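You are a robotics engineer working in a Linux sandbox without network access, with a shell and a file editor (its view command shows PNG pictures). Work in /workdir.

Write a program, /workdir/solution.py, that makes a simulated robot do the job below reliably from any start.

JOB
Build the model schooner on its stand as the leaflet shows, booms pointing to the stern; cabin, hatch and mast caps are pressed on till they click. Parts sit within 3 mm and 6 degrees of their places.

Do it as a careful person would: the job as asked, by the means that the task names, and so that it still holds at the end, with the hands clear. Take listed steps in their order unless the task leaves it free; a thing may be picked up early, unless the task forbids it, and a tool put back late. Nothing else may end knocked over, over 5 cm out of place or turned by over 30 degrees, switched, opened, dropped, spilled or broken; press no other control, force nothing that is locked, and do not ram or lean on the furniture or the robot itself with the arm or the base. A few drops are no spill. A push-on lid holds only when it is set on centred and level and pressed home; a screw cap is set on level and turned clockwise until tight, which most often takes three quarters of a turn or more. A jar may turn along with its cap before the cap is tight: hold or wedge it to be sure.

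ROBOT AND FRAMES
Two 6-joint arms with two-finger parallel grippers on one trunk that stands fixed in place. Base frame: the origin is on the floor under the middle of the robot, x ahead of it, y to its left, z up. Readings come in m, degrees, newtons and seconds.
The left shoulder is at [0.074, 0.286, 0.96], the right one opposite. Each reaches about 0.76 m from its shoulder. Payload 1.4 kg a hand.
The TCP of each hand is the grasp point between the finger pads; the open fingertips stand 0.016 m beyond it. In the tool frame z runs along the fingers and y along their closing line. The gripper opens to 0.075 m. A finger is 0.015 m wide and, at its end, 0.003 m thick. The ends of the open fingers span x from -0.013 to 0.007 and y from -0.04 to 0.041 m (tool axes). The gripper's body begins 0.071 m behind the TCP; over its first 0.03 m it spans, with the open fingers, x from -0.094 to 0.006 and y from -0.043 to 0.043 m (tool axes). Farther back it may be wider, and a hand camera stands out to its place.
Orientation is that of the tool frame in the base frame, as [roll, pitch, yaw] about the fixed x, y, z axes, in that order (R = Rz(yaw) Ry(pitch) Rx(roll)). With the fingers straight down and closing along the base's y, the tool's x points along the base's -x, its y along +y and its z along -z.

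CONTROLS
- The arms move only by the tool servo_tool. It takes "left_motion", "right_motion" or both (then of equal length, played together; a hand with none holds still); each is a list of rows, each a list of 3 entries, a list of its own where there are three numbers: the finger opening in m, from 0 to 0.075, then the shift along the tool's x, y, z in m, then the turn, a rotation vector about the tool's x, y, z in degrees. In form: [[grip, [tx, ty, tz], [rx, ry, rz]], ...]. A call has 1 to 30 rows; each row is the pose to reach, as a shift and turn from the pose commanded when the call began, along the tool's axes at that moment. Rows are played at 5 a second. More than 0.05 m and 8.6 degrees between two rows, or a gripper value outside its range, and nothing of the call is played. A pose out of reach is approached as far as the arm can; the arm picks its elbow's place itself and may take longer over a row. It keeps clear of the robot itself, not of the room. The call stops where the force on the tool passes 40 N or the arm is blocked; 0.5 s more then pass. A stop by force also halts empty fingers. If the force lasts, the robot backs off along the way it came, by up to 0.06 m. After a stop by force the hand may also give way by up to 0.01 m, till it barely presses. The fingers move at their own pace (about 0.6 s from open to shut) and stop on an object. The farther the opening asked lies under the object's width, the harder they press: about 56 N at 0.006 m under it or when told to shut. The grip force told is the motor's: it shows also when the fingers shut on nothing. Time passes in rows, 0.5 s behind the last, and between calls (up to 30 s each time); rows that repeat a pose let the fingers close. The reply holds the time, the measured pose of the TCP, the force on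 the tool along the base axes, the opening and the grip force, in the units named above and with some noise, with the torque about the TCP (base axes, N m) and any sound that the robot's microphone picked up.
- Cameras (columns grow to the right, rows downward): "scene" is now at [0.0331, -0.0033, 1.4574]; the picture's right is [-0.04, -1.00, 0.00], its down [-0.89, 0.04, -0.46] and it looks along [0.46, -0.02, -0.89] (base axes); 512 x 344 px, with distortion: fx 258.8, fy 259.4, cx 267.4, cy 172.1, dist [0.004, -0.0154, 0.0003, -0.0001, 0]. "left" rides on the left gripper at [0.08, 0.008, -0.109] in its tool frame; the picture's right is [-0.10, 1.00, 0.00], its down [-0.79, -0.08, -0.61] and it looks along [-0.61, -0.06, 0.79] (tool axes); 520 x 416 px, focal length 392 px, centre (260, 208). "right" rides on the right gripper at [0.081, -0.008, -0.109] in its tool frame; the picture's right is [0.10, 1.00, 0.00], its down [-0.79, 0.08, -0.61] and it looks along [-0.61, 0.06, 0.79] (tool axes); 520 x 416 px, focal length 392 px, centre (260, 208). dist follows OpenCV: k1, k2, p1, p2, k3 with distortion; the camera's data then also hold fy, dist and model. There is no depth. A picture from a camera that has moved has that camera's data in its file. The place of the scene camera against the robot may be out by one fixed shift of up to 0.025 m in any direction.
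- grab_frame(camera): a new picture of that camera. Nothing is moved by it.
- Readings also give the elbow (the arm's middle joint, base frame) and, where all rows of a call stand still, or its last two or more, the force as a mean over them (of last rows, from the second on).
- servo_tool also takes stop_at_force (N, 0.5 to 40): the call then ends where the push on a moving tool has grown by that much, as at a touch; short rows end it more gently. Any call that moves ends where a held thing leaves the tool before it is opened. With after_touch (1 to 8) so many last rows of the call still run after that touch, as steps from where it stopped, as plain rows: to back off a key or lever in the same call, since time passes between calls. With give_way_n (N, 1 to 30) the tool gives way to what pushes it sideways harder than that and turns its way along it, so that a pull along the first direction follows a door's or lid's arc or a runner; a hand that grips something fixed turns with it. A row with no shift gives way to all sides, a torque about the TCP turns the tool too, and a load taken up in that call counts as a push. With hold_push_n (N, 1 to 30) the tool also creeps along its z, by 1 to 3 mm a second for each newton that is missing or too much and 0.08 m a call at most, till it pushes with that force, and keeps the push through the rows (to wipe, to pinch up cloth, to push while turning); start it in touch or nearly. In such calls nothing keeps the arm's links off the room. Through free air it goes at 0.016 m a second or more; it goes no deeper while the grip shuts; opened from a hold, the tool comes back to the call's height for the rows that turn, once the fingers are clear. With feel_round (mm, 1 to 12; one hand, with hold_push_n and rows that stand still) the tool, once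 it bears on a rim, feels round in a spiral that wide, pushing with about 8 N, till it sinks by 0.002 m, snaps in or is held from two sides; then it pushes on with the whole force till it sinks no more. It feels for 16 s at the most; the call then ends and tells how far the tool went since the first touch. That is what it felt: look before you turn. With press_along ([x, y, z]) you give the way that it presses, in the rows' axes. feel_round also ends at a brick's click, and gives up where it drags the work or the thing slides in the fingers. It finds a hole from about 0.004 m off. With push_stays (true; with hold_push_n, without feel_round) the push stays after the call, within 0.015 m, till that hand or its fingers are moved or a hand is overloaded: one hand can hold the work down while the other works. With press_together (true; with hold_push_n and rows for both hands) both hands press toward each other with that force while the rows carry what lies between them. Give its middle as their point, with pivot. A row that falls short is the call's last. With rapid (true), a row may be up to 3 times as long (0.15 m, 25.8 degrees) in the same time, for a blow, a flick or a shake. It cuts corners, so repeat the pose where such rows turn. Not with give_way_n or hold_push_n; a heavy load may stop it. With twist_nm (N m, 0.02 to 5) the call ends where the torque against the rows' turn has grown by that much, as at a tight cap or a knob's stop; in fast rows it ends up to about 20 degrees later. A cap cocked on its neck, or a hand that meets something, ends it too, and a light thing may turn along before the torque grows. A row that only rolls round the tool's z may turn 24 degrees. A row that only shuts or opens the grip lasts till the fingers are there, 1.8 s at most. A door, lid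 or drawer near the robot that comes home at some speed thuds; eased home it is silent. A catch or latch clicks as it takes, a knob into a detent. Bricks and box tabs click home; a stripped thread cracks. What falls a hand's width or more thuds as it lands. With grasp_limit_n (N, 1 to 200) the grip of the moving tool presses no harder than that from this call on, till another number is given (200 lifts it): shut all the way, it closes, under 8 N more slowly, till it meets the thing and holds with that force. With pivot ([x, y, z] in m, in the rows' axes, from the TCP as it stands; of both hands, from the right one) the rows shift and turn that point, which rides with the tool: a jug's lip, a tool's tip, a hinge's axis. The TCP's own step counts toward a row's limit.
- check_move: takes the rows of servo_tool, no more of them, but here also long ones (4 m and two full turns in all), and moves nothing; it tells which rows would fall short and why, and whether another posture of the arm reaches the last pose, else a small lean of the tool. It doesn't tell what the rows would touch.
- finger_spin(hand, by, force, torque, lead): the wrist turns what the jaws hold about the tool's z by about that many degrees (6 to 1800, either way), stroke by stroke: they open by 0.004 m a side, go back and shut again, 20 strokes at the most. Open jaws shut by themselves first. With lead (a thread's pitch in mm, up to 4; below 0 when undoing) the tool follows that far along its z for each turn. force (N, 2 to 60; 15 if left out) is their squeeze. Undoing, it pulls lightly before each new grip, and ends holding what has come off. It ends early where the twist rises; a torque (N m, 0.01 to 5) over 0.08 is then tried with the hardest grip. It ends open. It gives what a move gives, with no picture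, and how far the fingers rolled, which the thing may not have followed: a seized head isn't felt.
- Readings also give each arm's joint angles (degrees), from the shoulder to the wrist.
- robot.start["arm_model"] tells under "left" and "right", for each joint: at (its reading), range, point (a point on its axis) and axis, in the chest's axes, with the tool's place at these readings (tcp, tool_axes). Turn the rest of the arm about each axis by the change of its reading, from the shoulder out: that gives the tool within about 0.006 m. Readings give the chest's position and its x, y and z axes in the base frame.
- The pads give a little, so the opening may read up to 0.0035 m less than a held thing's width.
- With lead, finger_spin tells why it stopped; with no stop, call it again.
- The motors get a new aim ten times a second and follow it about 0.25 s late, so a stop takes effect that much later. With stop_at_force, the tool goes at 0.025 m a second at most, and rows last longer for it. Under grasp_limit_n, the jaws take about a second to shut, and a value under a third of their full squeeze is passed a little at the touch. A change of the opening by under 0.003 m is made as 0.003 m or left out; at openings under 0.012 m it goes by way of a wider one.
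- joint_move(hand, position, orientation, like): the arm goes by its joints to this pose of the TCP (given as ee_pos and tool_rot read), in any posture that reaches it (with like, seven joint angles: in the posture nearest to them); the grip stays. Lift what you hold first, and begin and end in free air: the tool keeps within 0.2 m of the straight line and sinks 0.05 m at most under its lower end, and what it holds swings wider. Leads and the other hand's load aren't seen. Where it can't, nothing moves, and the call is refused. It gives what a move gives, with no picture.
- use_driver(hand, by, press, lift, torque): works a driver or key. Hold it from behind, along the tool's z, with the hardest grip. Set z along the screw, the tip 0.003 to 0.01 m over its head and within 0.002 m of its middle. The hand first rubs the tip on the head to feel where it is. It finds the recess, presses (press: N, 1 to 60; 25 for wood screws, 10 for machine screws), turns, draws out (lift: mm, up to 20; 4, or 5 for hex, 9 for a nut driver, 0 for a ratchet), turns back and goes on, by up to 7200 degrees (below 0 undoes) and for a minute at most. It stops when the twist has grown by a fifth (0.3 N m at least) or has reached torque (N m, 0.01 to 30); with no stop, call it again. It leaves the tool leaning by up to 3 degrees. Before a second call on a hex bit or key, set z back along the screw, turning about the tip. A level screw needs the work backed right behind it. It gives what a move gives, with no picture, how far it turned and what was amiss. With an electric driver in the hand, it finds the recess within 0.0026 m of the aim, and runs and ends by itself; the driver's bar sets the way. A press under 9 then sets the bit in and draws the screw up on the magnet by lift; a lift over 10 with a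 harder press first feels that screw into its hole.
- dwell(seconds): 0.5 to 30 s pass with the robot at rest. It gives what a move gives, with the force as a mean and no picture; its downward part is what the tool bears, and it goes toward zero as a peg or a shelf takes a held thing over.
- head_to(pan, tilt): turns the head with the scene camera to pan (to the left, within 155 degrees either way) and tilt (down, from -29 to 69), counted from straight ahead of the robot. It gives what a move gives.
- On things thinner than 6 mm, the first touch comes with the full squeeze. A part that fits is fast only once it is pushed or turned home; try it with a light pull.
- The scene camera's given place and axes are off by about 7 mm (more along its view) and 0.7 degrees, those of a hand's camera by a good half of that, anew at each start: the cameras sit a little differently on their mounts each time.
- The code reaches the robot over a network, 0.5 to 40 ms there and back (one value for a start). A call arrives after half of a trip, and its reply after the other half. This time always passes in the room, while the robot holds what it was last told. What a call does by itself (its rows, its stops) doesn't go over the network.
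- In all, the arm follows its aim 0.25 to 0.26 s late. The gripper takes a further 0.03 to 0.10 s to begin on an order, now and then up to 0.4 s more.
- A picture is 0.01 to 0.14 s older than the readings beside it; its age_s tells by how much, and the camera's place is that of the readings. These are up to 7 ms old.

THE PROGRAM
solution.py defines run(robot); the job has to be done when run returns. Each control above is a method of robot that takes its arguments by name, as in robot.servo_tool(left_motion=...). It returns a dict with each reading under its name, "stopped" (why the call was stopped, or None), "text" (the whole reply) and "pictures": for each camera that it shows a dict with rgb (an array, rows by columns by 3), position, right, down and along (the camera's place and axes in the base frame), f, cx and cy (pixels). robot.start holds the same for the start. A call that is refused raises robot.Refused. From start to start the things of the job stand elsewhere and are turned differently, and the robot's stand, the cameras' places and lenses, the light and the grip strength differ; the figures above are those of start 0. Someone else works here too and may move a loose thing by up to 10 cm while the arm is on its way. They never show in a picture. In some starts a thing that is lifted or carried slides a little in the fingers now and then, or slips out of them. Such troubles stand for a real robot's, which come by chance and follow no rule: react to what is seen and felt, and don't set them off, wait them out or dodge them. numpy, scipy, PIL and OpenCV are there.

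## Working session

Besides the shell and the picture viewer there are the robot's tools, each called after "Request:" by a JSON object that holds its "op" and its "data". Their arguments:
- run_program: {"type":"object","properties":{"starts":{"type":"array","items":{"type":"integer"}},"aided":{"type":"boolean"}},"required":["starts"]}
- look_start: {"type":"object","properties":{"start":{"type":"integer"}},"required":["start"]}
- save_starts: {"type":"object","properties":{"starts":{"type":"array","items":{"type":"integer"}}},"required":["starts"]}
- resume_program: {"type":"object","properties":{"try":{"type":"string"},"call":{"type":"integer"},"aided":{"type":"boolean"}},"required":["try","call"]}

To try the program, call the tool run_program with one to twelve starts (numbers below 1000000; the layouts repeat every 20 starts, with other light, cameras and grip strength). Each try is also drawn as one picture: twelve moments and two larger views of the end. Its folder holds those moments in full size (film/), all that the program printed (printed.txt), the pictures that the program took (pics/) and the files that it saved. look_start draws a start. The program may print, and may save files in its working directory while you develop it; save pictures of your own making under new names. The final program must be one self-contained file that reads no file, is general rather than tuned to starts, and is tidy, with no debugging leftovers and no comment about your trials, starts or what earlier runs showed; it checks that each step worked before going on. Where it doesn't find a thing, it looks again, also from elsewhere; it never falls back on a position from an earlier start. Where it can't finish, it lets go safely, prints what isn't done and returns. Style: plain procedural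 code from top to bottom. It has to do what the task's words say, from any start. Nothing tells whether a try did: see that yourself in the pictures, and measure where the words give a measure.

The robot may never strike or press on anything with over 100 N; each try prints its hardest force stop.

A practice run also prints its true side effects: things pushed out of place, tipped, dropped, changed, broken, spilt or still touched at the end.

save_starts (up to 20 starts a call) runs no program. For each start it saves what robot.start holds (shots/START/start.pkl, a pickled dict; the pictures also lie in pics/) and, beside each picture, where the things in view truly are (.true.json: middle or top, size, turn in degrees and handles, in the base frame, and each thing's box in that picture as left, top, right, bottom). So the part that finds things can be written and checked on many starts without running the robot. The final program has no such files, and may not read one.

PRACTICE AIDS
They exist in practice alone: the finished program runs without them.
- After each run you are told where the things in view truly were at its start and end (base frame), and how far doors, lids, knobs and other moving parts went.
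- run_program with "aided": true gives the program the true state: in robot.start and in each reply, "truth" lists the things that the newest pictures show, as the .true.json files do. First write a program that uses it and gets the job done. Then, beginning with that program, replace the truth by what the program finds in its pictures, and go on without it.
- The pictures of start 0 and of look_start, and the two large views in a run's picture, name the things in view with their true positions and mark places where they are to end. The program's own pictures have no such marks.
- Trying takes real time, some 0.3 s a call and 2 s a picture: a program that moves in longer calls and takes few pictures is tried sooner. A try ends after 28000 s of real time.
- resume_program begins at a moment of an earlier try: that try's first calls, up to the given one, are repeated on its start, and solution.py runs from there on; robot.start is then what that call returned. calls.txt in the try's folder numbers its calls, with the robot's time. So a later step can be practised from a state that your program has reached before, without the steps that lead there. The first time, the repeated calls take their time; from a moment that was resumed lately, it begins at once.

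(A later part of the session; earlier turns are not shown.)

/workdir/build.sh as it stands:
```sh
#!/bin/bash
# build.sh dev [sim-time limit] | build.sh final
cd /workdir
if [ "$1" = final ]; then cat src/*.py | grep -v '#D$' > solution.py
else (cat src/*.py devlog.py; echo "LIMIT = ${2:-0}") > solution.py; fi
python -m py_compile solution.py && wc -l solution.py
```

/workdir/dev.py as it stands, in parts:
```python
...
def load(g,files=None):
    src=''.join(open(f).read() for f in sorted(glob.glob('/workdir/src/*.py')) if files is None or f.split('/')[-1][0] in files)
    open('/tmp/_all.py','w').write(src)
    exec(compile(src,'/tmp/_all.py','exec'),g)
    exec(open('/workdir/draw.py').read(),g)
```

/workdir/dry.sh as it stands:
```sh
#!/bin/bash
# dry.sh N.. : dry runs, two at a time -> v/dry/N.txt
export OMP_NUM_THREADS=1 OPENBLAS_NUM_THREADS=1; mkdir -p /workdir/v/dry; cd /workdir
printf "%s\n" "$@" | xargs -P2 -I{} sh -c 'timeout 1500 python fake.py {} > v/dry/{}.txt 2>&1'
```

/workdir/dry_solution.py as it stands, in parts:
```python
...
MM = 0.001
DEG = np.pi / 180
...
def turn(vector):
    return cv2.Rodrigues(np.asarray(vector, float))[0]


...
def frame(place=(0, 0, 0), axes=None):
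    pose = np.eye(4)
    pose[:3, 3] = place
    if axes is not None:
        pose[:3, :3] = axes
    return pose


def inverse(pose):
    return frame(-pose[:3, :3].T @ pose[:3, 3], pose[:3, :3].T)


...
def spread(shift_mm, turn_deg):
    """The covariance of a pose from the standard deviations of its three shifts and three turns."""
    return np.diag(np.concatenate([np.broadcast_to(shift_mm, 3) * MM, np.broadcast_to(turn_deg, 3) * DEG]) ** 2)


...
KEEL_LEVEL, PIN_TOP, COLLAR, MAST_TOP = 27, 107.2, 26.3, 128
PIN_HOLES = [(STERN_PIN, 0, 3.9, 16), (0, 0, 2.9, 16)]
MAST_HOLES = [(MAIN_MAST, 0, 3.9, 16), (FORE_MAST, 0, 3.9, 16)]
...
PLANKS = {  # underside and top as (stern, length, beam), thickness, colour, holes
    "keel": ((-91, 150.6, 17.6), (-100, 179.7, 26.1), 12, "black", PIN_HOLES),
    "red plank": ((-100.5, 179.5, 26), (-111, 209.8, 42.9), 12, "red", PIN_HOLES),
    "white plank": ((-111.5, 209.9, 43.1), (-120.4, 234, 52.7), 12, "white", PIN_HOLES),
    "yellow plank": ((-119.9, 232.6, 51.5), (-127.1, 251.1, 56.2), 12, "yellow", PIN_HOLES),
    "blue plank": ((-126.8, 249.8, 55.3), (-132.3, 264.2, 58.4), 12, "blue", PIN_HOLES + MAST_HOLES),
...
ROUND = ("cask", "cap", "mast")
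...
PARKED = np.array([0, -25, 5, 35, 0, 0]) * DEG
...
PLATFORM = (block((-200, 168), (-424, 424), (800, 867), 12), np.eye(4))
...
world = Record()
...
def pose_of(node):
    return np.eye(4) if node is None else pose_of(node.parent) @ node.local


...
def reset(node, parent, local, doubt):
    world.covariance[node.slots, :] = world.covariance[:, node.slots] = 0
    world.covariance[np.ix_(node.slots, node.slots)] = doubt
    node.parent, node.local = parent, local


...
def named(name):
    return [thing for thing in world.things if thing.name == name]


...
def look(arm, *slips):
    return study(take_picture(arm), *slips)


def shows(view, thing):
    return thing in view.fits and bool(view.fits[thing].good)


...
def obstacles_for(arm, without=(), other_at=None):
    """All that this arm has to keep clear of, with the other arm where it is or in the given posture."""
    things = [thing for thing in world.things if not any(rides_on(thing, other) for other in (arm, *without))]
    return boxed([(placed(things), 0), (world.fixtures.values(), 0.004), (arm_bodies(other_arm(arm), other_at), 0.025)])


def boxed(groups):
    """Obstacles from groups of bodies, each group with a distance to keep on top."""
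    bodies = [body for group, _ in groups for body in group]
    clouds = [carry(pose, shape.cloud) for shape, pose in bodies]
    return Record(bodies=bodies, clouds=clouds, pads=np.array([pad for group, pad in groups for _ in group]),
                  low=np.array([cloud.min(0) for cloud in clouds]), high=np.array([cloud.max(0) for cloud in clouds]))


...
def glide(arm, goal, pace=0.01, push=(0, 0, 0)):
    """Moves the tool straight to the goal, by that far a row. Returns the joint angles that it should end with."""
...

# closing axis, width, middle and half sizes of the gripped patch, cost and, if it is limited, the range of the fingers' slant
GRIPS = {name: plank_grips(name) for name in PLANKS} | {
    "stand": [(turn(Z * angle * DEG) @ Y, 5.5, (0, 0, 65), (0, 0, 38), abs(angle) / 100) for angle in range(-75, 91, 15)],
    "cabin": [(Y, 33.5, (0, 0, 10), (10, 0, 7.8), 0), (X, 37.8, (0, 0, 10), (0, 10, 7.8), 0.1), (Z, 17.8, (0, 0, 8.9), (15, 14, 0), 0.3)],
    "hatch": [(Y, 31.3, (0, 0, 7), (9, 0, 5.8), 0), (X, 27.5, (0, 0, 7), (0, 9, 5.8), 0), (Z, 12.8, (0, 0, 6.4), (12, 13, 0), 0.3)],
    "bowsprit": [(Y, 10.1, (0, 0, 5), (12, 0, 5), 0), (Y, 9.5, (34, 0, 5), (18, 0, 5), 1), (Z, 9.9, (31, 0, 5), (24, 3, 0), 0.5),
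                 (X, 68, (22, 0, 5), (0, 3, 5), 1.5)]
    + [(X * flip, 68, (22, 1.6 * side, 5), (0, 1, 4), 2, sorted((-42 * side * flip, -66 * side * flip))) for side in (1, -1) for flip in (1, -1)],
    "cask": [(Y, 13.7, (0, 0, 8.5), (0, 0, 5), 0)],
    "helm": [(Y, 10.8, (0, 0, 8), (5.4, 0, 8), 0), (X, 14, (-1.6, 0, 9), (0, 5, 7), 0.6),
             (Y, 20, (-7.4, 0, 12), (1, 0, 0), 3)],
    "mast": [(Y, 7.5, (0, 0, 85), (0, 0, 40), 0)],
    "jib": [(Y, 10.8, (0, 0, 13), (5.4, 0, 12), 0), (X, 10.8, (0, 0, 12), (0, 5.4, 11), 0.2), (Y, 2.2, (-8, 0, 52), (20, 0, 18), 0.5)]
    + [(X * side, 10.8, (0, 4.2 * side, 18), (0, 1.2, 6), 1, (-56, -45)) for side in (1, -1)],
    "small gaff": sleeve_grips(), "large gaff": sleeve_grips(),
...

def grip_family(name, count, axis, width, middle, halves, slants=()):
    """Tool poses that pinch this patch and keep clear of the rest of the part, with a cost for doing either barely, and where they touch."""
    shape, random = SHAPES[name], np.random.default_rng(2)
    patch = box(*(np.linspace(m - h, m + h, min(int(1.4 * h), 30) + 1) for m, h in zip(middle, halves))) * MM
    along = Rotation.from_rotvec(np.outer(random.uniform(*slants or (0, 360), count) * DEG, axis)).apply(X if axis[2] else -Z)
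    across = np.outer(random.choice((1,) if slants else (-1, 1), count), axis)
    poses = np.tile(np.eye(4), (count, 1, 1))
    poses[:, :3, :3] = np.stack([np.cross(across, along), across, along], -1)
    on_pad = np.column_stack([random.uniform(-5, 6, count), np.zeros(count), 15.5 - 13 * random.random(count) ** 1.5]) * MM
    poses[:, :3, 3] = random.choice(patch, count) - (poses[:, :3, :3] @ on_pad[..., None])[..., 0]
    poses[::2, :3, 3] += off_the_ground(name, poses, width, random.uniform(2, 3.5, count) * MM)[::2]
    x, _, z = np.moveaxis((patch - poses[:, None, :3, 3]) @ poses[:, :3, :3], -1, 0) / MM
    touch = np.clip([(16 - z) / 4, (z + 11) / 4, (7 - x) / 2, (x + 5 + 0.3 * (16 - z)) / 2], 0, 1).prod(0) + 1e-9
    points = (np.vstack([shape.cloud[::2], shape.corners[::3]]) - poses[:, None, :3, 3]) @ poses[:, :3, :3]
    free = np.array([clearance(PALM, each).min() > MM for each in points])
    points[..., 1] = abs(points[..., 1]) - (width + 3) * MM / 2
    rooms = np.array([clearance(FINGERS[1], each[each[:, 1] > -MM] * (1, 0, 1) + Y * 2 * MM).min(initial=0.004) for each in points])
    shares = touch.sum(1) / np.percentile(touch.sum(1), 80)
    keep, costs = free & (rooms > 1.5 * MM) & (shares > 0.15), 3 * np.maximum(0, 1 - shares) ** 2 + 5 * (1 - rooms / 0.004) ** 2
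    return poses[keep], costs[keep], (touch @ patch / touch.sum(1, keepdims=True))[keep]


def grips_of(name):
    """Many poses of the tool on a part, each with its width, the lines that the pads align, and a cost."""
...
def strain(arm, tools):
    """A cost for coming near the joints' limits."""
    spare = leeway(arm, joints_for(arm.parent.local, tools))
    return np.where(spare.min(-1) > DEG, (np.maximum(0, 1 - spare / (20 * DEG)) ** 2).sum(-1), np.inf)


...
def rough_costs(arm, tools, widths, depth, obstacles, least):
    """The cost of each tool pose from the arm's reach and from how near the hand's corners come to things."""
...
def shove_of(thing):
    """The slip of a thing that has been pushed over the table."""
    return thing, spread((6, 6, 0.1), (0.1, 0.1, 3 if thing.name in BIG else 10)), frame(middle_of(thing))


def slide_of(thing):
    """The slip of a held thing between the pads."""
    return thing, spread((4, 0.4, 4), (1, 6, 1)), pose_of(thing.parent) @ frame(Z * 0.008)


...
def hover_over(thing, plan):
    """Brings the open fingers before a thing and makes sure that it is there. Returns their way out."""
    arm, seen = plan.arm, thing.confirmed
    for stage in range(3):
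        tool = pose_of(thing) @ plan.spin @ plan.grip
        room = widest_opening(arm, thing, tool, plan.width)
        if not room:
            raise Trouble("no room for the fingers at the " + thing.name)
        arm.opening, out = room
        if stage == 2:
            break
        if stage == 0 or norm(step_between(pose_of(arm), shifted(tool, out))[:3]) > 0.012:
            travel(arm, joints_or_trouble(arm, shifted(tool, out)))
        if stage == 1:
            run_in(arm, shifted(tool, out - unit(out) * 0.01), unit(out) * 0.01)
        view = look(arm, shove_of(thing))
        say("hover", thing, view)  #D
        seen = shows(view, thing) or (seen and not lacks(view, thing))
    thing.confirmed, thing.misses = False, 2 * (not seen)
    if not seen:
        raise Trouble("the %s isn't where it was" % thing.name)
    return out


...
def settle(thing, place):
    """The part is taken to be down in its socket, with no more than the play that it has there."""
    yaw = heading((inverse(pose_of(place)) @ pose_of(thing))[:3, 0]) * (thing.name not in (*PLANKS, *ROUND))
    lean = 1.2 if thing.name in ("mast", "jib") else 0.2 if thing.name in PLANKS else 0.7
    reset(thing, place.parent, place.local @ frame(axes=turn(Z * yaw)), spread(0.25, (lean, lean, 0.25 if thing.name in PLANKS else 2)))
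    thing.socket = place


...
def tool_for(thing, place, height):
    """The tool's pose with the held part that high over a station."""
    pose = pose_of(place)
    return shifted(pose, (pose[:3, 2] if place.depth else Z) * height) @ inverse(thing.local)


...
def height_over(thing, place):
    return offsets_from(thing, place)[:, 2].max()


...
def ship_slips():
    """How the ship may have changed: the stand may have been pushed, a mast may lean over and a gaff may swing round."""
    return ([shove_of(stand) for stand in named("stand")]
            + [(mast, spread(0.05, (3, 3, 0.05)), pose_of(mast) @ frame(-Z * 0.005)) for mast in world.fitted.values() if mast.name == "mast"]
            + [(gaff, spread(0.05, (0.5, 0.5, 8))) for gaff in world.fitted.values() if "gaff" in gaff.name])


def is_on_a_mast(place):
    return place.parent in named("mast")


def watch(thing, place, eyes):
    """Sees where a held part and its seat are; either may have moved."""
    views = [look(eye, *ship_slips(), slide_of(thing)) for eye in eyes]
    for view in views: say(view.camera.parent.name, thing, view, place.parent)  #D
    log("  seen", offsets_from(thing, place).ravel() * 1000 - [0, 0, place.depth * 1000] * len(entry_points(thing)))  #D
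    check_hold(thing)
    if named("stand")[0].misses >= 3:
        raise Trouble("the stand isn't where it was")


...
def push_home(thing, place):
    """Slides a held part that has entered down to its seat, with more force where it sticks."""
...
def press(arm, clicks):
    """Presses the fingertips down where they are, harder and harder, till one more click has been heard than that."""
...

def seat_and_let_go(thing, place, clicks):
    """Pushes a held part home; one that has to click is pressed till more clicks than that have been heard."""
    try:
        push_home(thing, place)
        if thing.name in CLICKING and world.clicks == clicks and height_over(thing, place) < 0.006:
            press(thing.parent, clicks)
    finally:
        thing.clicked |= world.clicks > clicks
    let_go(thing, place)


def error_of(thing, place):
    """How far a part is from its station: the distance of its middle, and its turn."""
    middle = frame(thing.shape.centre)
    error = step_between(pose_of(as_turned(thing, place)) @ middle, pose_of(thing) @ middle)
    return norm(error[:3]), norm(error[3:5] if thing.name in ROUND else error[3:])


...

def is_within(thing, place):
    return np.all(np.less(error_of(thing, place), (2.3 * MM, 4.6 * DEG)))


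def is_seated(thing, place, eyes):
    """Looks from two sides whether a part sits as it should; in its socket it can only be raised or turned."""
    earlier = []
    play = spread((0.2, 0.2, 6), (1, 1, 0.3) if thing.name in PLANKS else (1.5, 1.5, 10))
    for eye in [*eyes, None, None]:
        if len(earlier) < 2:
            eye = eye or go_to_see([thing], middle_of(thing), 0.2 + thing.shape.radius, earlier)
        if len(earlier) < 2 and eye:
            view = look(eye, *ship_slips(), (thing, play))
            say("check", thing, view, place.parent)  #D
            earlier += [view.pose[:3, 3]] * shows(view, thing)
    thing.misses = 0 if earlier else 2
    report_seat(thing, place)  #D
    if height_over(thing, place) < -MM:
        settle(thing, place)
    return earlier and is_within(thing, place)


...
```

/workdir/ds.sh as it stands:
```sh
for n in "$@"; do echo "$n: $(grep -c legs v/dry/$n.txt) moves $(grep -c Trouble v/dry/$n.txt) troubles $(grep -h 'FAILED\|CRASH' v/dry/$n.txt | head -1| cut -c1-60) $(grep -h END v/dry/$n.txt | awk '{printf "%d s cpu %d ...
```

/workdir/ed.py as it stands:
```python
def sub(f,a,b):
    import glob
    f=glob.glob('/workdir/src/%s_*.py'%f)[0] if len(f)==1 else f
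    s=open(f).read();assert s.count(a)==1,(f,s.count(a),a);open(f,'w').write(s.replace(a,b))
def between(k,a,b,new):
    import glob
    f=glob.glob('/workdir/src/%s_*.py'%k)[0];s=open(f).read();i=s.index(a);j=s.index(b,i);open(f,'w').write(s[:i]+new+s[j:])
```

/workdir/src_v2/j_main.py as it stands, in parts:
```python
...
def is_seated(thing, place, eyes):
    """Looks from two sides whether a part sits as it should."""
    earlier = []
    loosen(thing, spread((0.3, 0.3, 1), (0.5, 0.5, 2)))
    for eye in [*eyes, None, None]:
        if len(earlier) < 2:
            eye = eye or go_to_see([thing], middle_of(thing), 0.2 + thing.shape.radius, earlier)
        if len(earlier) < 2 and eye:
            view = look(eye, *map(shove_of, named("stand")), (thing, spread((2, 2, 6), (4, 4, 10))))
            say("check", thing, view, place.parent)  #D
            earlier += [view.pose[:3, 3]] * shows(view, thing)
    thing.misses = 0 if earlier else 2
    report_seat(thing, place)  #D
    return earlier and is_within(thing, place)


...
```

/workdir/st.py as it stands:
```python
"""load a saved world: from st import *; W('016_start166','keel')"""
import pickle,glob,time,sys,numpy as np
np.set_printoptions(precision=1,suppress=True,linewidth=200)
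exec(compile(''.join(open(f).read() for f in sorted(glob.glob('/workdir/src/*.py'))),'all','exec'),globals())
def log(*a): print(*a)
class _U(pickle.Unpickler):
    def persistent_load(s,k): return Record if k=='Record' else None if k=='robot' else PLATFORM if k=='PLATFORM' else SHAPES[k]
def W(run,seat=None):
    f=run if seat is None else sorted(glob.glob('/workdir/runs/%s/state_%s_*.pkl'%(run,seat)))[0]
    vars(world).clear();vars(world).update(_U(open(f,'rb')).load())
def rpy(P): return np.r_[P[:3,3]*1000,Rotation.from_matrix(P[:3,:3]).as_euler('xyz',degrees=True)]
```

```bash
cd /workdir; cat > e_tmp.py <<'E'
from ed import *
sub('i','''    """The slip of a thing that has been pushed over the table."""
''','''    """The slip of a thing that has been pushed over the table; in a socket it can only be raised or turned."""
    if thing.socket:
        return thing, spread((0.2, 0.2, 6), (1, 1, 0.3) if thing.name in PLANKS else (1.5, 1.5, 22 if "gaff" in thing.name else 10))
''')
sub('i','''    """Sees where a held part and its seat are; either may have moved."""
    views = [look(eye, *ship_slips(), slide_of(thing)) for eye in eyes]
''','''    """Sees where a held part and its seat are; either may have moved, which the first eye that sees it tells best."""
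    views = []
    for eye in eyes:
        views.append(look(eye, *ship_slips(), *[slide_of(thing)] * (not any(shows(view, thing) for view in views))))
''')
sub('i','''def seat_and_let_go(thing, place, clicks):
    """Pushes a held part home; one that has to click is pressed till more clicks than that have been heard."""
    try:
        push_home(thing, place)
''','''def rake_mast(thing, place, angle):
    """If a held part is on a mast, leans that toward the stern by this angle and to neither side."""
    if is_on_a_mast(place):
        mast, height = place.parent, height_over(thing, place)
        raked = mast.socket.local @ MAST_PIVOT @ frame(axes=turn(-Y * angle)) @ inverse(MAST_PIVOT)
        reset(mast, mast.parent, raked, spread(0.25, (1, 1, 0.01)))
        glide(thing.parent, tool_for(thing, place, max(height, 0)), 0.002)


def seat_and_let_go(thing, place, clicks):
    """Pushes a held part home; one that has to click is pressed till more clicks than that have been heard.

    A mast has play in its hole and is left leaning the way that its sail pulls it."""
    try:
        rake_mast(thing, place, 0)
        push_home(thing, place)
''')
sub('i','''            press(thing.parent, clicks)
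    finally:
''','''            press(thing.parent, clicks)
        rake_mast(thing, place, 3 * DEG)
    finally:
''')
sub('i','pose_of(mast) @ frame(-Z * 0.005))','pose_of(mast) @ MAST_PIVOT)')
sub('b','''PIN_HOLES =''','''MAST_PIVOT = frame(-Z * 5 * MM)
PIN_HOLES =''')
sub('i','''    reset(thing, place.parent, place.local @ frame(axes=turn(Z * yaw)), spread(0.25, (lean, lean, 0.25 if thing.name in PLANKS else 2)))''',
'''    swing = 0.01 if thing.name in ROUND else 0.25 if thing.name in PLANKS else 2
    reset(thing, place.parent, place.local @ frame(axes=turn(Z * yaw)), spread(0.25, (lean, lean, swing)))''')
sub('j','''def is_within(thing, place):
    return np.all(np.less(error_of(thing, place), (2.3 * MM, 4.6 * DEG)))
''','''def is_within(thing, place):
    """Whether a part is well within what is asked; a gaff also must not have pulled its mast over to one side."""
    if "gaff" in thing.name and abs(place.parent.local[1, 2]) > 3 * DEG:
        return False
    return np.all(np.less(error_of(thing, place), (2.3 * MM, 4.6 * DEG)))
''')
sub('j','''    """Looks from two sides whether a part sits as it should; in its socket it can only be raised or turned."""
    earlier = []
    play = spread((0.2, 0.2, 6), (1, 1, 0.3) if thing.name in PLANKS else (1.5, 1.5, 10))
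''','''    """Looks from two sides whether a part sits as it should."""
    earlier = []
''')
sub('j','(thing, play))','shove_of(thing))')
E
python e_tmp.py; cat devlog.py; cat v/dry/all.txt; ./ds.sh 8 10 18 13 22 9
```

```text
import pickle as _pickle, time as _time, traceback as _tb
TRUE = {'model stand':'stand','model cask':'cask','model bowsprit':'bowsprit','model cabin':'cabin','cargo hatch':'hatch','model mast':'mast','large gaff sail':'large gaff','small gaff sail':'small gaff','jib sail':'jib','model helm':'helm','black keel':'keel','red hull plank':'red plank','white hull plank':'white plank','yellow hull plank':'yellow plank','blue hull plank':'blue plank','model deck':'deck','mast cap':'cap'}
def log(*a): print('%4.0f' % getattr(world.robot, 'clock', 0), *a)
def _truth(thing, pool=None):
    c = middle_of(thing)
    return min((t for t in (world.robot.truth if pool is None else pool) if TRUE.get(t['name']) == thing.name), key=lambda t: norm(np.array(t['centre']) - c), default=None)
def _err(thing, pool=None):
    t = _truth(thing, pool)
    return [] if t is None else ['err', ((np.array(t['centre']) - middle_of(thing)) * 1000).round().astype(int)]
def _shot(what, thing, view, n=None, extra=()):
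    world.robot.shots.append(dict(n=n or world.robot.pics, what=what, thing=thing.name if thing else '', rgb=view.rgb, pose=view.pose if extra else pose_of(view.camera), focal=view.focal, centre=view.centre,
        things=[(t.name, pose_of(t), t is thing) for t in world.things] + list(extra), arms={h: (a.parent.local, a.q, a.width) for h, a in world.arms.items()}, hand=getattr(view.camera.parent, 'name', 'scene')))
def say(what, thing, view, *more):
    out = []
    for t in dict.fromkeys(t for t in (thing, *more) if t):
        f = view.fits.get(t)
        out.append(t.name[:6] + (' %s%.2f/%.2f/%.0f s%.0f' % ('' if f.good else 'BAD ', f.support, f.score, f.count, f.surprise) if f else ' unseen'))
    bad = [t.name[:6] for t, f in view.fits.items() if not f.good and t is not thing]
    log('  #%d' % view.number, what, *out, 'n%d' % len(view.fits), *(['bad', *bad] if bad else []), *(_err(thing) if thing else []))
    _shot(what, thing, view, view.number)
def say_fits(name, pose, fits, views):
    log('  inspect', name, pose[:3, 3] * 1000, *['#%d' % v.number for v in views], *['%s %.2f/%.2f/%.0f' % (f.name, f.support, f.score, f.merit) for f in fits[:1] + [f for f in fits if norm(step_between(f.pose, fits[0].pose)[3:]) > .5 or f.name != fits[0].name][:1]])
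    for v in views: _shot('inspect ' + name, None, v, v.number, [(f.name, f.pose, True) for f in fits[:1]] or [(name, pose, True)])
def report_things():
    pool = list(world.robot.seen.values())
    out = [(t.name[:6], *_err(t, pool)[1:]) for t in world.things if t.name not in ('tray', 'leaflet') and t not in world.fitted.values()]
    log('THINGS missing', [n for n in SHAPES if is_missing(n)], 'off', *[o for o in out if len(o) < 2 or norm(o[1]) > 3.5])
def dump_world(name):
    _pickle.dump(dict(things=[(t.name, pose_of(t), t.socket and (t.socket.local, t.socket.depth)) for t in world.things], fixtures={k: (s.corners, p) for k, (s, p) in world.fixtures.items()},
        arms={h: (a.parent.local, a.errors, a.camera.local) for h, a in world.arms.items()}, truth=list(getattr(world.robot, 'seen', {}).values())), open(name, 'wb'))
def report_seat(thing, place):
    t = _truth(thing)
    e = min((step_between(pose_of(place) @ s, pose_of(thing)) for s in spins_of(thing.name)), key=lambda s: norm(s[3:]))
    log('  seat', thing.name, e * (1000, 1000, 1000, 57, 57, 57), *(['true', (np.array(t['centre']) - carry(pose_of(place), thing.shape.centre)) * 1000, 'yaw', round(wrap(t['yaw'] * DEG - heading(pose_of(place)[:3, 0])) / DEG), 'tilt', t['tilt']] if t else []))
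_make_view = make_view
def make_view(picture):
    v = _make_view(picture); v.number = getattr(world.robot, 'pics', 0) if hasattr(world, 'robot') else 0
    return v
class _Log:
    def __init__(self, robot):
        self._robot, self.start, self.Refused, self.log = robot, robot.start, robot.Refused, []
        self.clock = 0; self.pics = 0; self.truth = []; self.shots = []; self.seen = {}; self.t0 = _time.time()
        self.log.append(dict(call='start', reply=robot.start))
    def __getattr__(self, name):
        def call(**kw):
            if LIMIT and self.clock > LIMIT: raise KeyboardInterrupt
            reply = getattr(self._robot, name)(**kw)
            self.clock = reply.get('clock', self.clock)
            if name == 'grab_frame':
                self.pics += 1; self.truth = reply.get('truth') or []
                for t in self.truth: self.seen[t['name'], tuple(np.round(np.array(t['centre'][:2]) / .03)) if TRUE.get(t['name']) in ROUND else 0] = t
            small = {k: v for k, v in reply.items() if k != 'pictures'}
            self.log.append(dict(call=name, kw=kw, reply=small, pic=self.pics, command={h: a.command.copy() for h, a in getattr(world, 'arms', {}).items()}))
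            return reply
        return call
SAVE = True
class _Pickler(_pickle.Pickler):
    def persistent_id(self, o):
        return 'Record' if o is Record else 'robot' if o is world.robot else 'PLATFORM' if o is PLATFORM else next((k for k, v in SHAPES.items() if v is o), None)
def save_state(name):
    try: _Pickler(open(name, 'wb')).dump(vars(world))
    except Exception as e: print('no state', e)
_persist = persist
def persist(step, *a):
    global TRIES
    easy = a and a[0] not in PLANKS and 'mast' not in a[0]
    TRIES = 10 if easy else 14
    if a and SAVE: save_state('state_%s_%d.pkl' % (a[0].replace(' ', '_'), len(world.robot.log) - 1))
    try: return _persist(step, *a)
    except Trouble:
        if not easy: raise
        log('SKIPPED', *a)
_run = run
def run(robot):
    np.set_printoptions(precision=1, suppress=True, linewidth=200)
    lg = _Log(robot)
    try: _run(lg)
    except KeyboardInterrupt: print('LIMIT')
    except Exception: print('CRASH', _tb.format_exc()[-1500:])
    for s in lg.shots: s['rgb'] = cv2.imencode('.jpg', s['rgb'], [1, 97])[1]
    _pickle.dump(lg.log, open('log.pkl', 'wb')); _pickle.dump(lg.shots, open('shots.pkl', 'wb'))
    print('END clock', lg.clock, 'pics', lg.pics, 'calls', len(lg.log), 'real', round(_time.time() - lg.t0), 'cpu', round(_time.process_time()), 'fitted', len(world.fitted))
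    print('.' * 2000)
8: 14 moves 0 troubles  
10: 19 moves 1 troubles  
18: 18 moves 9 troubles  
13: 6 moves 9 troubles FAILED ('white plank',) 199 s cpu 84 fitted 2
22: 4 moves 9 troubles FAILED ('white plank',) 149 s cpu 81 fitted 2
9: 12 moves 10 troubles FAILED ('helm',) 420 s cpu 104 fitted 8
```

```bash
cd /workdir; sleep 420; ./ds.sh 8 10 18 13 22 9
```

```text
8: 29 moves 1 troubles  966 s cpu 128 fitted 19
10: 23 moves 1 troubles  826 s cpu 59 fitted 19
18: 31 moves 3 troubles  603 TROUBLE CRASH     eyes = move(thing, stations) 979 s cpu 103 fitted 19
13: 25 moves 11 troubles FAILED ('jib',) 913 s cpu 108 fitted 16
22: 25 moves 1 troubles  866 s cpu 72 fitted 19
9: 13 moves 11 troubles  325 TROUBLE CRASH     eyes = move(thing, stations) 371 s cpu 117 fitted 8
```

```bash
cd /workdir; grep -A16 CRASH v/dry/18.txt | cut -c1-160; tail -22 v/dry/13.txt | cut -c1-160; grep -v "^  \(File\|  \)" v/dry/9.txt | tail -40 | cut -c1-160
```

```text
 603 TROUBLE CRASH     eyes = move(thing, stations)
  File "/workdir/dry_solution.py", line 2716, in move
    return transfer(thing, stations)
  File "/workdir/dry_solution.py", line 2387, in transfer
    plan = plan_route(thing, [station(pose_of(thing)), Record(**vars(plan.to) | dict(final=True))], 1)
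  File "/workdir/dry_solution.py", line 1771, in plan_route
    value, route = cheapest_route(least, stations, legs)
                   ~~~~~~~~~~~~~~^^^^^^^^^^^^^^^^^^^^^^^
  File "/workdir/dry_solution.py", line 1734, in cheapest_route
    rests = [stations.index(each.rest or each) for each in stations]
             ~~~~~~~~~~~~~~^^^^^^^^^^^^^^^^^^^
ValueError: <Record object at 0x7f566ef64f50> is not in list

 603 bowsprit left legs 2 lean value 12.2 width 68.0 tilt 30 to [380.7 133.  748.8]
 619 bowsprit left legs 1  value 6.5 width 9.9 tilt 0 to [ 510.6 -127.7  837. ]
 650 cask right legs 1  value 3.5 width 13.7 tilt 25 to [526.7 -83.  837. ]
 684 cask right legs 1  value 3.5 width 13.7 tilt 21 to [502.8 -80.8 837. ]
 872 small gaff right legs 1  value 4.6 width 13.7 tilt 58 to [443.5 -41.9 863.3]
 913   room jib inf [] None
Trouble: there is no way to move the jib
 913   room jib inf [] None
Trouble: there is no way to move the jib
 913   room jib inf [] None
Trouble: there is no way to move the jib
 913   room jib inf [] None
Trouble: there is no way to move the jib
 913   room jib inf [] None
Trouble: there is no way to move the jib
 913   room jib inf [] None
Trouble: there is no way to move the jib
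 913   room jib inf [] None
Trouble: there is no way to move the jib
 913   room jib inf [] None
Trouble: there is no way to move the jib
 913   room jib inf [] None
Trouble: there is no way to move the jib
FAILED ('jib',)
LIMIT
END clock 913.4000000000545 pics 179 calls 413 real 108 cpu 108 fitted 16
   8 site [440.6   6. ] -83 5.9
   8 red plank left legs 1  value 4.2 width 42.9 tilt 22 to [572.2  84.1 740. ]
  31 stand left legs 1  value 3.2 width 5.5 tilt 36 to [440.6   6.  740. ]
  53 keel left legs 1  value 3.7 width 26.1 tilt 16 to [440.6   6.  767. ]
  86 red plank left legs 1  value 3.9 width 42.9 tilt 26 to [440.6   6.  779. ]
 117   room white plank 2.5 [] [-52. -30.   0.]
Trouble: there is no way to move the white plank
 140 white plank left legs 1  value 4.0 width 52.7 tilt 15 to [440.6   5.9 791. ]
 179 yellow plank left legs 1  value 3.8 width 56.2 tilt 16 to [440.6   5.9 803. ]
 211 blue plank left legs 1  value 3.8 width 58.4 tilt 16 to [440.6   5.9 815. ]
 243 deck left legs 1  value 4.2 width 59.0 tilt 13 to [440.6   5.9 827. ]
 274 cabin right legs 1  value 5.6 width 37.8 tilt 30 to [432.4  77.5 837. ]
 312 hatch right legs 2 lean value 13.9 width 27.5 tilt 20 to [352.1 335.2 758.4]
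Trouble: <Record object at 0x7fee22d5e990> is not in list
 325 TROUBLE CRASH     eyes = move(thing, stations)
ValueError: <Record object at 0x7fee22d5e990> is not in list

 325 hatch right legs 2 lean value 11.6 width 27.5 tilt 20 to [ 377.5 -364.7  782.4]
 339 hatch right legs 1  value 6.9 width 27.5 tilt 1 to [440.6   5.9 837. ]
 371   room helm inf [] None
Trouble: there is no way to move the helm
 371   room helm inf [] None
Trouble: there is no way to move the helm
 371   room helm inf [] None
Trouble: there is no way to move the helm
 371   room helm inf [] None
Trouble: there is no way to move the helm
 371   room helm inf [] None
Trouble: there is no way to move the helm
 371   room helm inf [] None
Trouble: there is no way to move the helm
 371   room helm inf [] None
Trouble: there is no way to move the helm
 371   room helm inf [] None
Trouble: there is no way to move the helm
 371   room helm inf [] None
Trouble: there is no way to move the helm
FAILED ('helm',)
LIMIT
END clock 371.1999999999903 pics 81 calls 179 real 117 cpu 117 fitted 8
```

```bash
cd /workdir; export OMP_NUM_THREADS=1 OPENBLAS_NUM_THREADS=1; cat > e_tmp.py <<'E'
from ed import *
sub('h','[stations.index(each.rest or each) for each in stations]','[stations.index(each if each.final else each.rest or each) for each in stations]')
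E
python e_tmp.py; ./build.sh dev 0; cp solution.py dry_solution.py; cat > t77.py <<'E'
from st import *
def why(t):
    g=grips_of(t.name);P=pose_of(t);d=t.socket.depth if t.socket else 0
    print(t.name,rpy(P),d,'tray',rpy(pose_of(named('tray')[0])),'leaflet',rpy(pose_of(named('leaflet')[0])),'site',rpy(world.site))
    for a in world.arms.values():
        T=P@g.poses;r=np.isfinite(strain(a,T));out=[int(r.sum())]
        c=rough_costs(a,T,g.widths,d,boxed([([PLATFORM],0)]),MM);out.append(int(np.isfinite(c).sum()))
        for k,b in [*world.fixtures.items(),*[(o.name,(o.shape,pose_of(o))) for o in world.things if o is not t]]:
            n=int(np.isfinite(rough_costs(a,T,g.widths,d,boxed([([b],0)]),MM)).sum())
            if n<out[1]: out.append((k,n))
        print(a.name,out,int(np.isfinite(rough_costs(a,T,g.widths,d,obstacles_for(a,[t],PARKED),MM)).sum()))
if __name__=='__main__':
    W('v/dry/%s.pkl'%sys.argv[1]);why([t for t in named(sys.argv[2]) if t not in world.fitted.values()][0])
E
python t77.py 13 jib; python t77.py 9 helm 2>/dev/null; ls runs/*/world.pkl | tr '\n' ' '; cat shots/9/pics/000_scene.true.json | python -c "
import json,sys
for t in json.load(sys.stdin)['things']: print(t['name'],t.get('centre'),t.get('yaw'),t.get('tilt'))"
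```

```text
2980 solution.py
jib [ 622.3 -395.4  763.8    0.     0.   -85.8] 0.009000000000000001 tray [ 613.5 -275.7  763.9    0.    -0.     4.2] leaflet [733.  -13.3 740.2   0.    0.    6.5] site [441.7  -1.9 740.   -0.    0.  -87.4]
left [0, 0] 0
right [47, 13, ('tray', 0)] 0
helm [ 623.3 -337.5  748.5  -87.   -90.     0. ] 0 tray [ 574. -248.  764.    0.    0.    6.] leaflet [680.   0. 740.   0.   0.   0.] site [440.6   5.9 740.   -0.    0.  -83.4]
left [0, 0] 0
right [280, 0] 0
runs/015_start140/world.pkl runs/015_start141/world.pkl runs/015_start142/world.pkl runs/015_start143/world.pkl runs/015_start147/world.pkl runs/015_start148/world.pkl runs/015_start149/world.pkl runs/015_start152/world.pkl runs/015_start154/world.pkl runs/015_start156/world.pkl runs/015_start157/world.pkl runs/015_start159/world.pkl runs/016_start160/world.pkl runs/016_start161/world.pkl runs/016_start162/world.pkl runs/016_start164/world.pkl runs/016_start165/world.pkl runs/016_start166/world.pkl runs/016_start170/world.pkl runs/016_start171/world.pkl runs/016_start173/world.pkl runs/016_start175/world.pkl runs/016_start176/world.pkl runs/016_start178/world.pkl model stand [0.503, -0.097, 0.794] -59.0 0
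black keel [0.291, -0.062, 0.746] -98.0 0
red hull plank [0.427, 0.1, 0.746] 10.0 0
white hull plank [0.596, 0.435, 0.746] 114.0 0
yellow hull plank [0.449, 0.304, 0.746] -84.0 0
blue hull plank [0.356, 0.334, 0.746] -88.0 0
model deck [0.256, 0.325, 0.745] -90.0 0
model cask [0.661, -0.217, 0.753] -59.0 0
model cask [0.476, -0.449, 0.753] -164.0 0
model bowsprit [0.365, -0.115, 0.746] 103.0 9
jib sail [0.588, -0.383, 0.815] -84.0 0
model mast [0.574, -0.248, 0.817] -84.0 0
model mast [0.579, -0.302, 0.817] -84.0 0
large gaff sail [0.48, -0.298, 0.817] -86.0 1
small gaff sail [0.523, -0.386, 0.813] -84.0 1
model cabin [0.273, -0.237, 0.759] 170.0 86
```

View /workdir/shots/9/pics/000_scene.png

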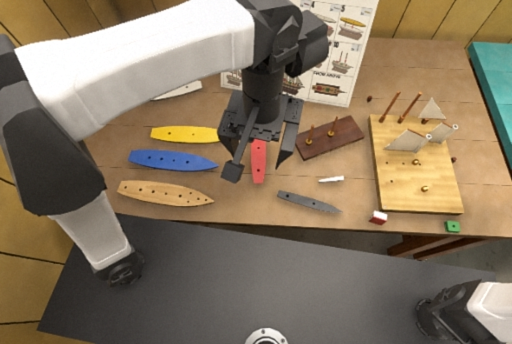

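```bash
cd /workdir; export OMP_NUM_THREADS=1 OPENBLAS_NUM_THREADS=1; cat > t78.py <<'E'
from st import *
W('v/dry/13.pkl');t=named('jib')[0];a=world.arms['right']
for fam in GRIPS['jib']:
    axis,width,middle,halves,cost,*sl=fam
    P,c,con=grip_family(t.name,3000,axis,width,middle,halves,*sl);T=pose_of(t)@P
    tilt=np.degrees(np.arccos(-T[:,2,2]));fw=(T[:,0,2]>0)&(T[:,0,0]>0);r=np.isfinite(strain(a,T));ok=np.isfinite(rough_costs(a,T,np.full(len(P),width*MM),.009,obstacles_for(a,[t],PARKED),MM))
    b=np.arange(0,91,10);print(fam,len(P),np.histogram(tilt[fw],b)[0],np.histogram(tilt[r],b)[0],np.histogram(tilt[ok],b)[0])
print(rpy(a.parent.local),a.errors[0]/DEG)
E
python t78.py; ./ds.sh 1 2 3 5 7 11 12
```

```text
(array([0., 1., 0.]), 10.8, (0, 0, 13), (5.4, 0, 12), 0) 1092 [ 0  0  3 10 23 17 19 23 24] [0 0 0 0 0 0 0 0 0] [0 0 0 0 0 0 0 0 0]
(array([1., 0., 0.]), 10.8, (0, 0, 12), (0, 5.4, 11), 0.2) 1175 [ 2  3 11 17 17 22 31 36 25] [ 0  0  0  0  0  0  4 13 12] [0 0 0 0 0 0 0 0 0]
(array([0., 1., 0.]), 2.2, (-8, 0, 52), (20, 0, 18), 0.5) 874 [11 20 19 10 21 17 20 22 20] [0 0 0 0 0 0 0 0 0] [0 0 0 0 0 0 0 0 0]
(array([1., 0., 0.]), 10.8, (0, 4.2, 18), (0, 1.2, 6), 1, (-56, -45)) 45 [0 0 0 0 0 0 0 0 0] [0 0 0 0 0 0 0 0 0] [0 0 0 0 0 0 0 0 0]
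(array([-1., -0., -0.]), 10.8, (0, -4.2, 18), (0, 1.2, 6), 1, (-56, -45)) 28 [0 0 0 0 0 0 0 0 0] [ 0  0  0  0  1 27  0  0  0] [0 0 0 0 1 5 0 0 0]
[  47. -300.  964.   -0.   -0.    0.] [ 0. -0.  0. -1.  0. -0.]
1: 27 moves 3 troubles  950 s cpu 97 fitted 19
2: 23 moves 1 troubles  833 s cpu 62 fitted 19
3: 22 moves 10 troubles FAILED ('jib',) 750 s cpu 86 fitted 16
5: 23 moves 1 troubles  814 s cpu 49 fitted 19
7: 9 moves 1 troubles  
11: 25 moves 1 troubles  817 s cpu 71 fitted 19
12: 0 moves 0 troubles  
```

```bash
cd /workdir; export OMP_NUM_THREADS=1 OPENBLAS_NUM_THREADS=1; grep -h "jib.*legs" runs/016*/printed.txt; cat > e_tmp.py <<'E'
from ed import *
sub('h','''    + [(X * side, 10.8, (0, 4.2 * side, 18), (0, 1.2, 6), 1, (-56, -45)) for side in (1, -1)],''','''    + [(X * side, 10.8, (0, 4.2 * side, 18), (0, 1.2, 6), 1, (-56, -45), -4) for side in (1, -1)],''')
sub('h','''cost and, if it is limited, the range of the fingers' slant''','''cost and, if they are limited, the range of the fingers' slant
# and how far across the pad, from its heel, the patch may lie''')
sub('h','halves, slants=()):','halves, slants=(), toe=6):')
sub('h','random.uniform(-5, 6, count), np.zeros(count), 15.5 - 13 * random.random(count) ** 1.5]) * MM','random.uniform(-5, toe, count) - depths * (toe < 0) * random.random(count), 0 * depths, 16 - depths]) * MM')
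sub('h','''    on_pad = np''','''    depths = 0.5 + 13 * random.random(count) ** 1.5
    on_pad = np''')
sub('h','''    "cask": [(Y, 13.7, (0, 0, 8.5), (0, 0, 5), 0)],''','''    "cask": [(Y, 13.7, (0, 0, 8.5), (0, 0, 5), 0), (Z, 25.7, (0, 0, 3.85), (1.2, 1.2, 0), 4)],''')
sub('h','''(1, 0, 0), 3)],''','''(1, 0, 0), 3), (Z, 25, (0, 0, 3.5), (1.6, 1.6, 0), 3)],''')
E
python e_tmp.py; python t78.py; python t77.py 3 jib;python t77.py 13 jib; python t77.py 9 helm 2>/dev/null
```

```text
2336 jib right legs 1 value 9.3 width 10.8 tilt 51 to [ 435.8 -123.3  837.2]
1686 jib right legs 2 value 14.1 width 10.8 tilt 51 to [ 464.4 -291.1  764. ]
1740 jib right legs 1 value 3.6 width 10.8 tilt 34 to [ 484.6 -121.1  836.7]
2051 jib right legs 1 value 3.6 width 10.8 tilt 36 to [ 485.  -120.9  835.8]
2310 jib right legs 1 value 3.7 width 10.8 tilt 39 to [ 487.6 -120.1  836.2]
1898 jib right legs 1 value 4.3 width 2.2 tilt 16 to [484.1 -82.3 837.9]
1906 jib right legs 1 value 5.3 width 2.2 tilt 16 to [484.1 -82.3 837.9]
1908 jib right legs 1 value 5.8 width 2.2 tilt 11 to [484.4 -82.7 837.9]
2929 jib right legs 2 value 8.7 width 10.8 tilt 46 to [403.5 -30.4 764.1]
2767 jib right legs 1 value 3.6 width 10.8 tilt 34 to [470.3 -31.6 837.5]
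(array([0., 1., 0.]), 10.8, (0, 0, 13), (5.4, 0, 12), 0) 1114 [ 0  0  0 11 28 16 19 23 23] [0 0 0 0 0 0 0 0 0] [0 0 0 0 0 0 0 0 0]
(array([1., 0., 0.]), 10.8, (0, 0, 12), (0, 5.4, 11), 0.2) 1163 [ 0  5 16 17 20 19 24 34 30] [0 0 0 0 0 1 3 9 9] [0 0 0 0 0 0 0 0 0]
(array([0., 1., 0.]), 2.2, (-8, 0, 52), (20, 0, 18), 0.5) 868 [13 21 14 11 27 17 21 20 19] [0 0 0 0 0 0 0 0 0] [0 0 0 0 0 0 0 0 0]
(array([1., 0., 0.]), 10.8, (0, 4.2, 18), (0, 1.2, 6), 1, (-56, -45), -4) 457 [0 0 0 0 0 0 0 0 0] [0 0 0 0 0 0 0 0 0] [0 0 0 0 0 0 0 0 0]
(array([-1., -0., -0.]), 10.8, (0, -4.2, 18), (0, 1.2, 6), 1, (-56, -45), -4) 408 [0 0 0 0 0 0 0 0 0] [  0   0   0   0 108 300   0   0   0] [  0   0   0   0 102  56   0   0   0]
[  47. -300.  964.   -0.   -0.    0.] [ 0. -0.  0. -1.  0. -0.]
jib [ 564.8 -225.4  763.9    0.    -0.   -83.1] 0.009000000000000001 tray [ 550.3 -106.2  763.9   -0.    -0.     6.9] leaflet [683.9 199.7 740.2   0.1  -0.    6.8] site [465.1 133.9 740.   -0.    0.  -89.7]
left [6, 0] 0
right [281, 236, ('tray', 102)] 102
jib [ 622.3 -395.4  763.8    0.     0.   -85.8] 0.009000000000000001 tray [ 613.5 -275.7  763.9    0.    -0.     4.2] leaflet [733.  -13.3 740.2   0.    0.    6.5] site [441.7  -1.9 740.   -0.    0.  -87.4]
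left [0, 0] 0
right [261, 236, ('tray', 102)] 102
helm [ 623.3 -337.5  748.5  -87.   -90.     0. ] 0 tray [ 574. -248.  764.    0.    0.    6.] leaflet [680.   0. 740.   0.   0.   0.] site [440.6   5.9 740.   -0.    0.  -83.4]
left [0, 0] 0
right [311, 35, ('tray', 21), ('mast', 27), ('jib', 15), ('large gaff', 10), ('cap', 28)] 0
```

```bash
cd /workdir; export OMP_NUM_THREADS=1 OPENBLAS_NUM_THREADS=1; pkill -f dry.sh; pkill xargs; pkill -f fake.py; ./ds.sh 7 12 14 16; cat > e_tmp.py <<'E'
from ed import *
sub('h','(-56, -45), -4)','(-56, -45), True)')
sub('h','''cost and, if they are limited, the range of the fingers' slant
# and how far across the pad, from its heel, the patch may lie''','''cost;
# for some also the range of the fingers' slant, and whether only the pads' slanting heels touch''')
sub('h','toe=6','by_heel=False')
sub('h','random.uniform(-5, toe, count) - depths * (toe < 0) * random.random(count)','random.uniform(*(-4 - depths, -4) if by_heel else (-5, 6), count)')
E
python e_tmp.py; ./build.sh dev 0; cp solution.py dry_solution.py; (FAST=1 ./dry.sh 3 9 13 18 12 14 16 17 19 20 21 23 24 25 26 27 28 29 30 31 32 33 34 35 36 37 38 39 > v/dry/all.txt 2>&1 &) ; sleep 330; ./ds.sh 3 9 13 18
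```

```text
7: 21 moves 2 troubles  
12: 7 moves 1 troubles  
14:  moves  troubles  
16:  moves  troubles  
2982 solution.py
3: 25 moves 1 troubles  857 s cpu 83 fitted 19
9: 30 moves 5 troubles  1028 s cpu 121 fitted 19
13: 27 moves 2 troubles  967 s cpu 97 fitted 19
18: 27 moves 2 troubles  931 s cpu 90 fitted 19grep: v/dry/14.txt: No such file or directory
grep: v/dry/14.txt: No such file or directory
grep: v/dry/14.txt: No such file or directory
grep: v/dry/14.txt: No such file or directory
grep: v/dry/16.txt: No such file or directory
grep: v/dry/16.txt: No such file or directory
grep: v/dry/16.txt: No such file or directory
grep: v/dry/16.txt: No such file or directory
```

Request:
{"op": "run_program", "data": {"starts": [180,181,183,184,185,186,187,188,189,190,193,198], "aided": true}}

```text
start 180: the program ran to its end; ended at 3001 s after 1347 calls; force stops 0; side effects: none; picture: runs/017_start180/film.png
truly, at the start (base frame, m): model stand middle [0.482, -0.066, 0.794], turned -91.0 degrees; black keel middle [0.247, -0.13, 0.746], turned -78.0 degrees; red hull plank middle [0.345, 0.01, 0.746], turned -89.0 degrees; white hull plank middle [0.637, 0.304, 0.746], turned -163.0 degrees; yellow hull plank middle [0.419, 0.242, 0.746], turned -84.0 degrees; blue hull plank middle [0.307, 0.347, 0.746], turned -88.0 degrees; model deck middle [0.214, 0.223, 0.745], turned -86.0 degrees; model helm middle [0.562, -0.001, 0.747], turned -89.0 degrees; model cask middle [0.434, -0.204, 0.753], turned 142.0 degrees; model cask middle [0.28, -0.099, 0.753], turned -119.0 degrees; model bowsprit middle [0.332, -0.491, 0.745], turned 22.0 degrees; jib sail middle [0.555, -0.411, 0.815], turned -84.0 degrees; model mast middle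 [0.54, -0.276, 0.817], turned -84.0 degrees; model mast middle [0.546, -0.331, 0.817], turned -84.0 degrees; large gaff sail middle [0.456, -0.308, 0.817], turned -85.0 degrees; small gaff sail middle [0.49, -0.414, 0.813], turned -84.0 degrees
truly, at the end (base frame, m): model stand middle [0.433, -0.034, 0.794], turned -98.0 degrees; white hull plank middle [0.433, -0.036, 0.798], turned -97.0 degrees; yellow hull plank middle [0.433, -0.038, 0.81], turned -97.0 degrees; blue hull plank middle [0.432, -0.039, 0.822], turned -98.0 degrees; model deck middle [0.432, -0.04, 0.833], turned -98.0 degrees; model helm middle [0.448, 0.076, 0.844], turned -98.0 degrees; model cask middle [0.411, -0.103, 0.842], turned 145.0 degrees; model bowsprit middle [0.415, -0.172, 0.838], turned -95.0 degrees; jib sail middle [0.418, -0.14, 0.889], turned -97.0 degrees; model mast middle [0.438, 0.001, 0.892], turned -87.0 degrees; model mast middle [0.428, -0.075, 0.892], turned -113.0 degrees; large gaff sail middle [0.448, 0.043, 0.916], turned -104.0 degrees; small gaff sail middle [0.433, -0.046, 0.913], turned -101.0 degrees; model cabin middle [0.442, 0.031, 0.848], turned -98.0 degrees; cargo hatch middle [0.432, -0.04, 0.845], turned 82.0 degrees; mast cap middle [0.372, -0.439, 0.771], turned 134.0 degrees
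445 check cap 0.64/0.96/43 s16 mast unseen n11
2988   slipped mast 0.95 1.1 [ 0.   0.1 -0.  -1.4  0.  -0.1]
2988   #446 check cap 0.54/0.78/45 s15 mast 0.83/0.93/10 s2 n6
2988   seat cap [ 0.2  0.   0.9  0.1  0.4 -0. ]
2988 FITTED main cap
2988 cap right legs 1  value 4.5 width 14.6 tilt 21 to [427.6 -59.2 955.8]
2997   #447 hover cap 0.81/1.09/43 s0 n2 err [-4 -9 -1]
2999   #448 hover cap 0.82/1.10/43 s0 n2 err [-4 -9 -1]
LIMIT
END clock 3000.6 pics 448 calls 1348 real 10404 cpu 906 fitted 18
.............................................................................................................................................................................................................................................................................................................................................................................................................................................................................................................................................................................................................................................................................................................................................................................................................................................................................................................................................................................................................................................................................................................................................................................................................................................................................................................................................................................................................................................................................................................................................................................................................................................................................................................................................................................................................................................................................................................................................................................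...................................................................................................

start 181: the program ran to its end; ended at 3001 s after 1351 calls; force stops 0; side effects: ms truck0 is still touched; picture: runs/017_start181/film.png
truly, at the start (base frame, m): model stand middle [0.546, -0.09, 0.794], turned 80.0 degrees; black keel middle [0.296, -0.14, 0.746], turned 74.0 degrees; red hull plank middle [0.409, -0.214, 0.746], turned -96.0 degrees; white hull plank middle [0.66, 0.26, 0.746], turned -107.0 degrees; yellow hull plank middle [0.536, 0.208, 0.746], turned -86.0 degrees; blue hull plank middle [0.406, 0.2, 0.746], turned -93.0 degrees; model deck middle [0.301, 0.192, 0.745], turned -90.0 degrees; model helm middle [0.332, -0.299, 0.747], turned 44.0 degrees; model cask middle [0.285, -0.314, 0.747], turned 133.0 degrees; model cask middle [0.614, -0.35, 0.753], turned 40.0 degrees; jib sail middle [0.55, -0.496, 0.815], turned -92.0 degrees; model mast middle [0.555, -0.361, 0.817], turned -92.0 degrees; model mast middle [0.553, -0.416, 0.817], turned -92.0 degrees; large gaff sail middle [0.464, -0.384, 0.817], turned -116.0 degrees; small gaff sail middle [0.486, -0.491, 0.813], turned -92.0 degrees; model cabin middle [0.289, -0.166, 0.761], turned -150.0 degrees
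truly, at the end (base frame, m): model stand middle [0.491, -0.049, 0.794], turned -77.0 degrees; black keel middle [0.489, -0.045, 0.774], turned -77.0 degrees; red hull plank middle [0.49, -0.049, 0.786], turned -77.0 degrees; white hull plank middle [0.491, -0.051, 0.798], turned -76.0 degrees; yellow hull plank middle [0.492, -0.053, 0.81], turned -76.0 degrees; blue hull plank middle [0.492, -0.054, 0.822], turned -76.0 degrees; model deck middle [0.492, -0.055, 0.833], turned -77.0 degrees; model helm middle [0.465, 0.059, 0.844], turned -78.0 degrees; model cask middle [0.496, -0.121, 0.842], turned 98.0 degrees; model bowsprit middle [0.523, -0.185, 0.838], turned -77.0 degrees; jib sail middle [0.515, -0.154, 0.889], turned -77.0 degrees; model mast middle [0.483, -0.015, 0.892], turned -91.0 degrees; model mast middle [0.501, -0.09, 0.892], turned -103.0 degrees; large gaff sail middle [0.48, 0.028, 0.916], turned -85.0 degrees; small gaff sail middle [0.494, -0.063, 0.913], turned -76.0 degrees; model cabin middle [0.475, 0.015, 0.848], turned -77.0 degrees

2982   slipped large gaff 0.76 0.87 [ 0.   0.1  0.   0.   0.4 -1.3]
2982   #493 check cap 0.60/0.90/44 s8 mast unseen n7
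2982   seat cap [ 0.   0.   0.5 -0.2  0.1 -0. ]
2982 FITTED main cap
2982 cap right legs 1  value 4.4 width 14.6 tilt 22 to [496.6 -86.3 956. ]
2992   #494 hover cap 0.81/1.09/43 s3 n7
2995   #495 hover cap 0.77/1.05/43 s1 n7
2998   grip miss [-0.1 -0.1 -0.7]
3000   width 13.5 of 14.6 moved [0.3 0.1 0.3]
LIMIT
END clock 3001.0 pics 495 calls 1352 real 8475 cpu 864 fitted 18
................................................................................................................................................................................................................................................................................................................................................................................................................................................................................................................................................................................................................................................................................................................................................................................................................................................................................................................................................................................................................................................................................................................................................................................................................................................................................................................................................................................................................................................................................................................................................................................................................................................................................................................................................................................................................................................................................................................................................................................................................................................................................

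start 183: the program ran to its end; ended at 3035 s after 1018 calls; force stops 0; side effects: none; picture: runs/017_start183/film.png
truly, at the start (base frame, m): model stand middle [0.536, 0.023, 0.794], turned 14.0 degrees; black keel middle [0.266, 0.216, 0.746], turned -77.0 degrees; red hull plank middle [0.369, 0.127, 0.746], turned -87.0 degrees; white hull plank middle [0.6, 0.337, 0.746], turned -80.0 degrees; yellow hull plank middle [0.448, 0.473, 0.746], turned -97.0 degrees; blue hull plank middle [0.323, 0.431, 0.746], turned -77.0 degrees; model deck middle [0.208, 0.456, 0.745], turned -84.0 degrees; model helm middle [0.426, -0.074, 0.747], turned 69.0 degrees; model cask middle [0.428, 0.137, 0.753], turned -75.0 degrees; model cask middle [0.662, -0.238, 0.753], turned -117.0 degrees; model bowsprit middle [0.329, 0.082, 0.745], turned 71.0 degrees; jib sail middle [0.567, -0.24, 0.815], turned -83.0 degrees; model mast middle [0.551, -0.105, 0.817], turned -83.0 degrees; model mast middle [0.558, -0.16, 0.817], turned -83.0 degrees; large gaff sail middle [0.519, -0.141, 0.817], turned -76.0 degrees; small gaff sail middle [0.503, -0.244, 0.813], turned -83.0 degrees
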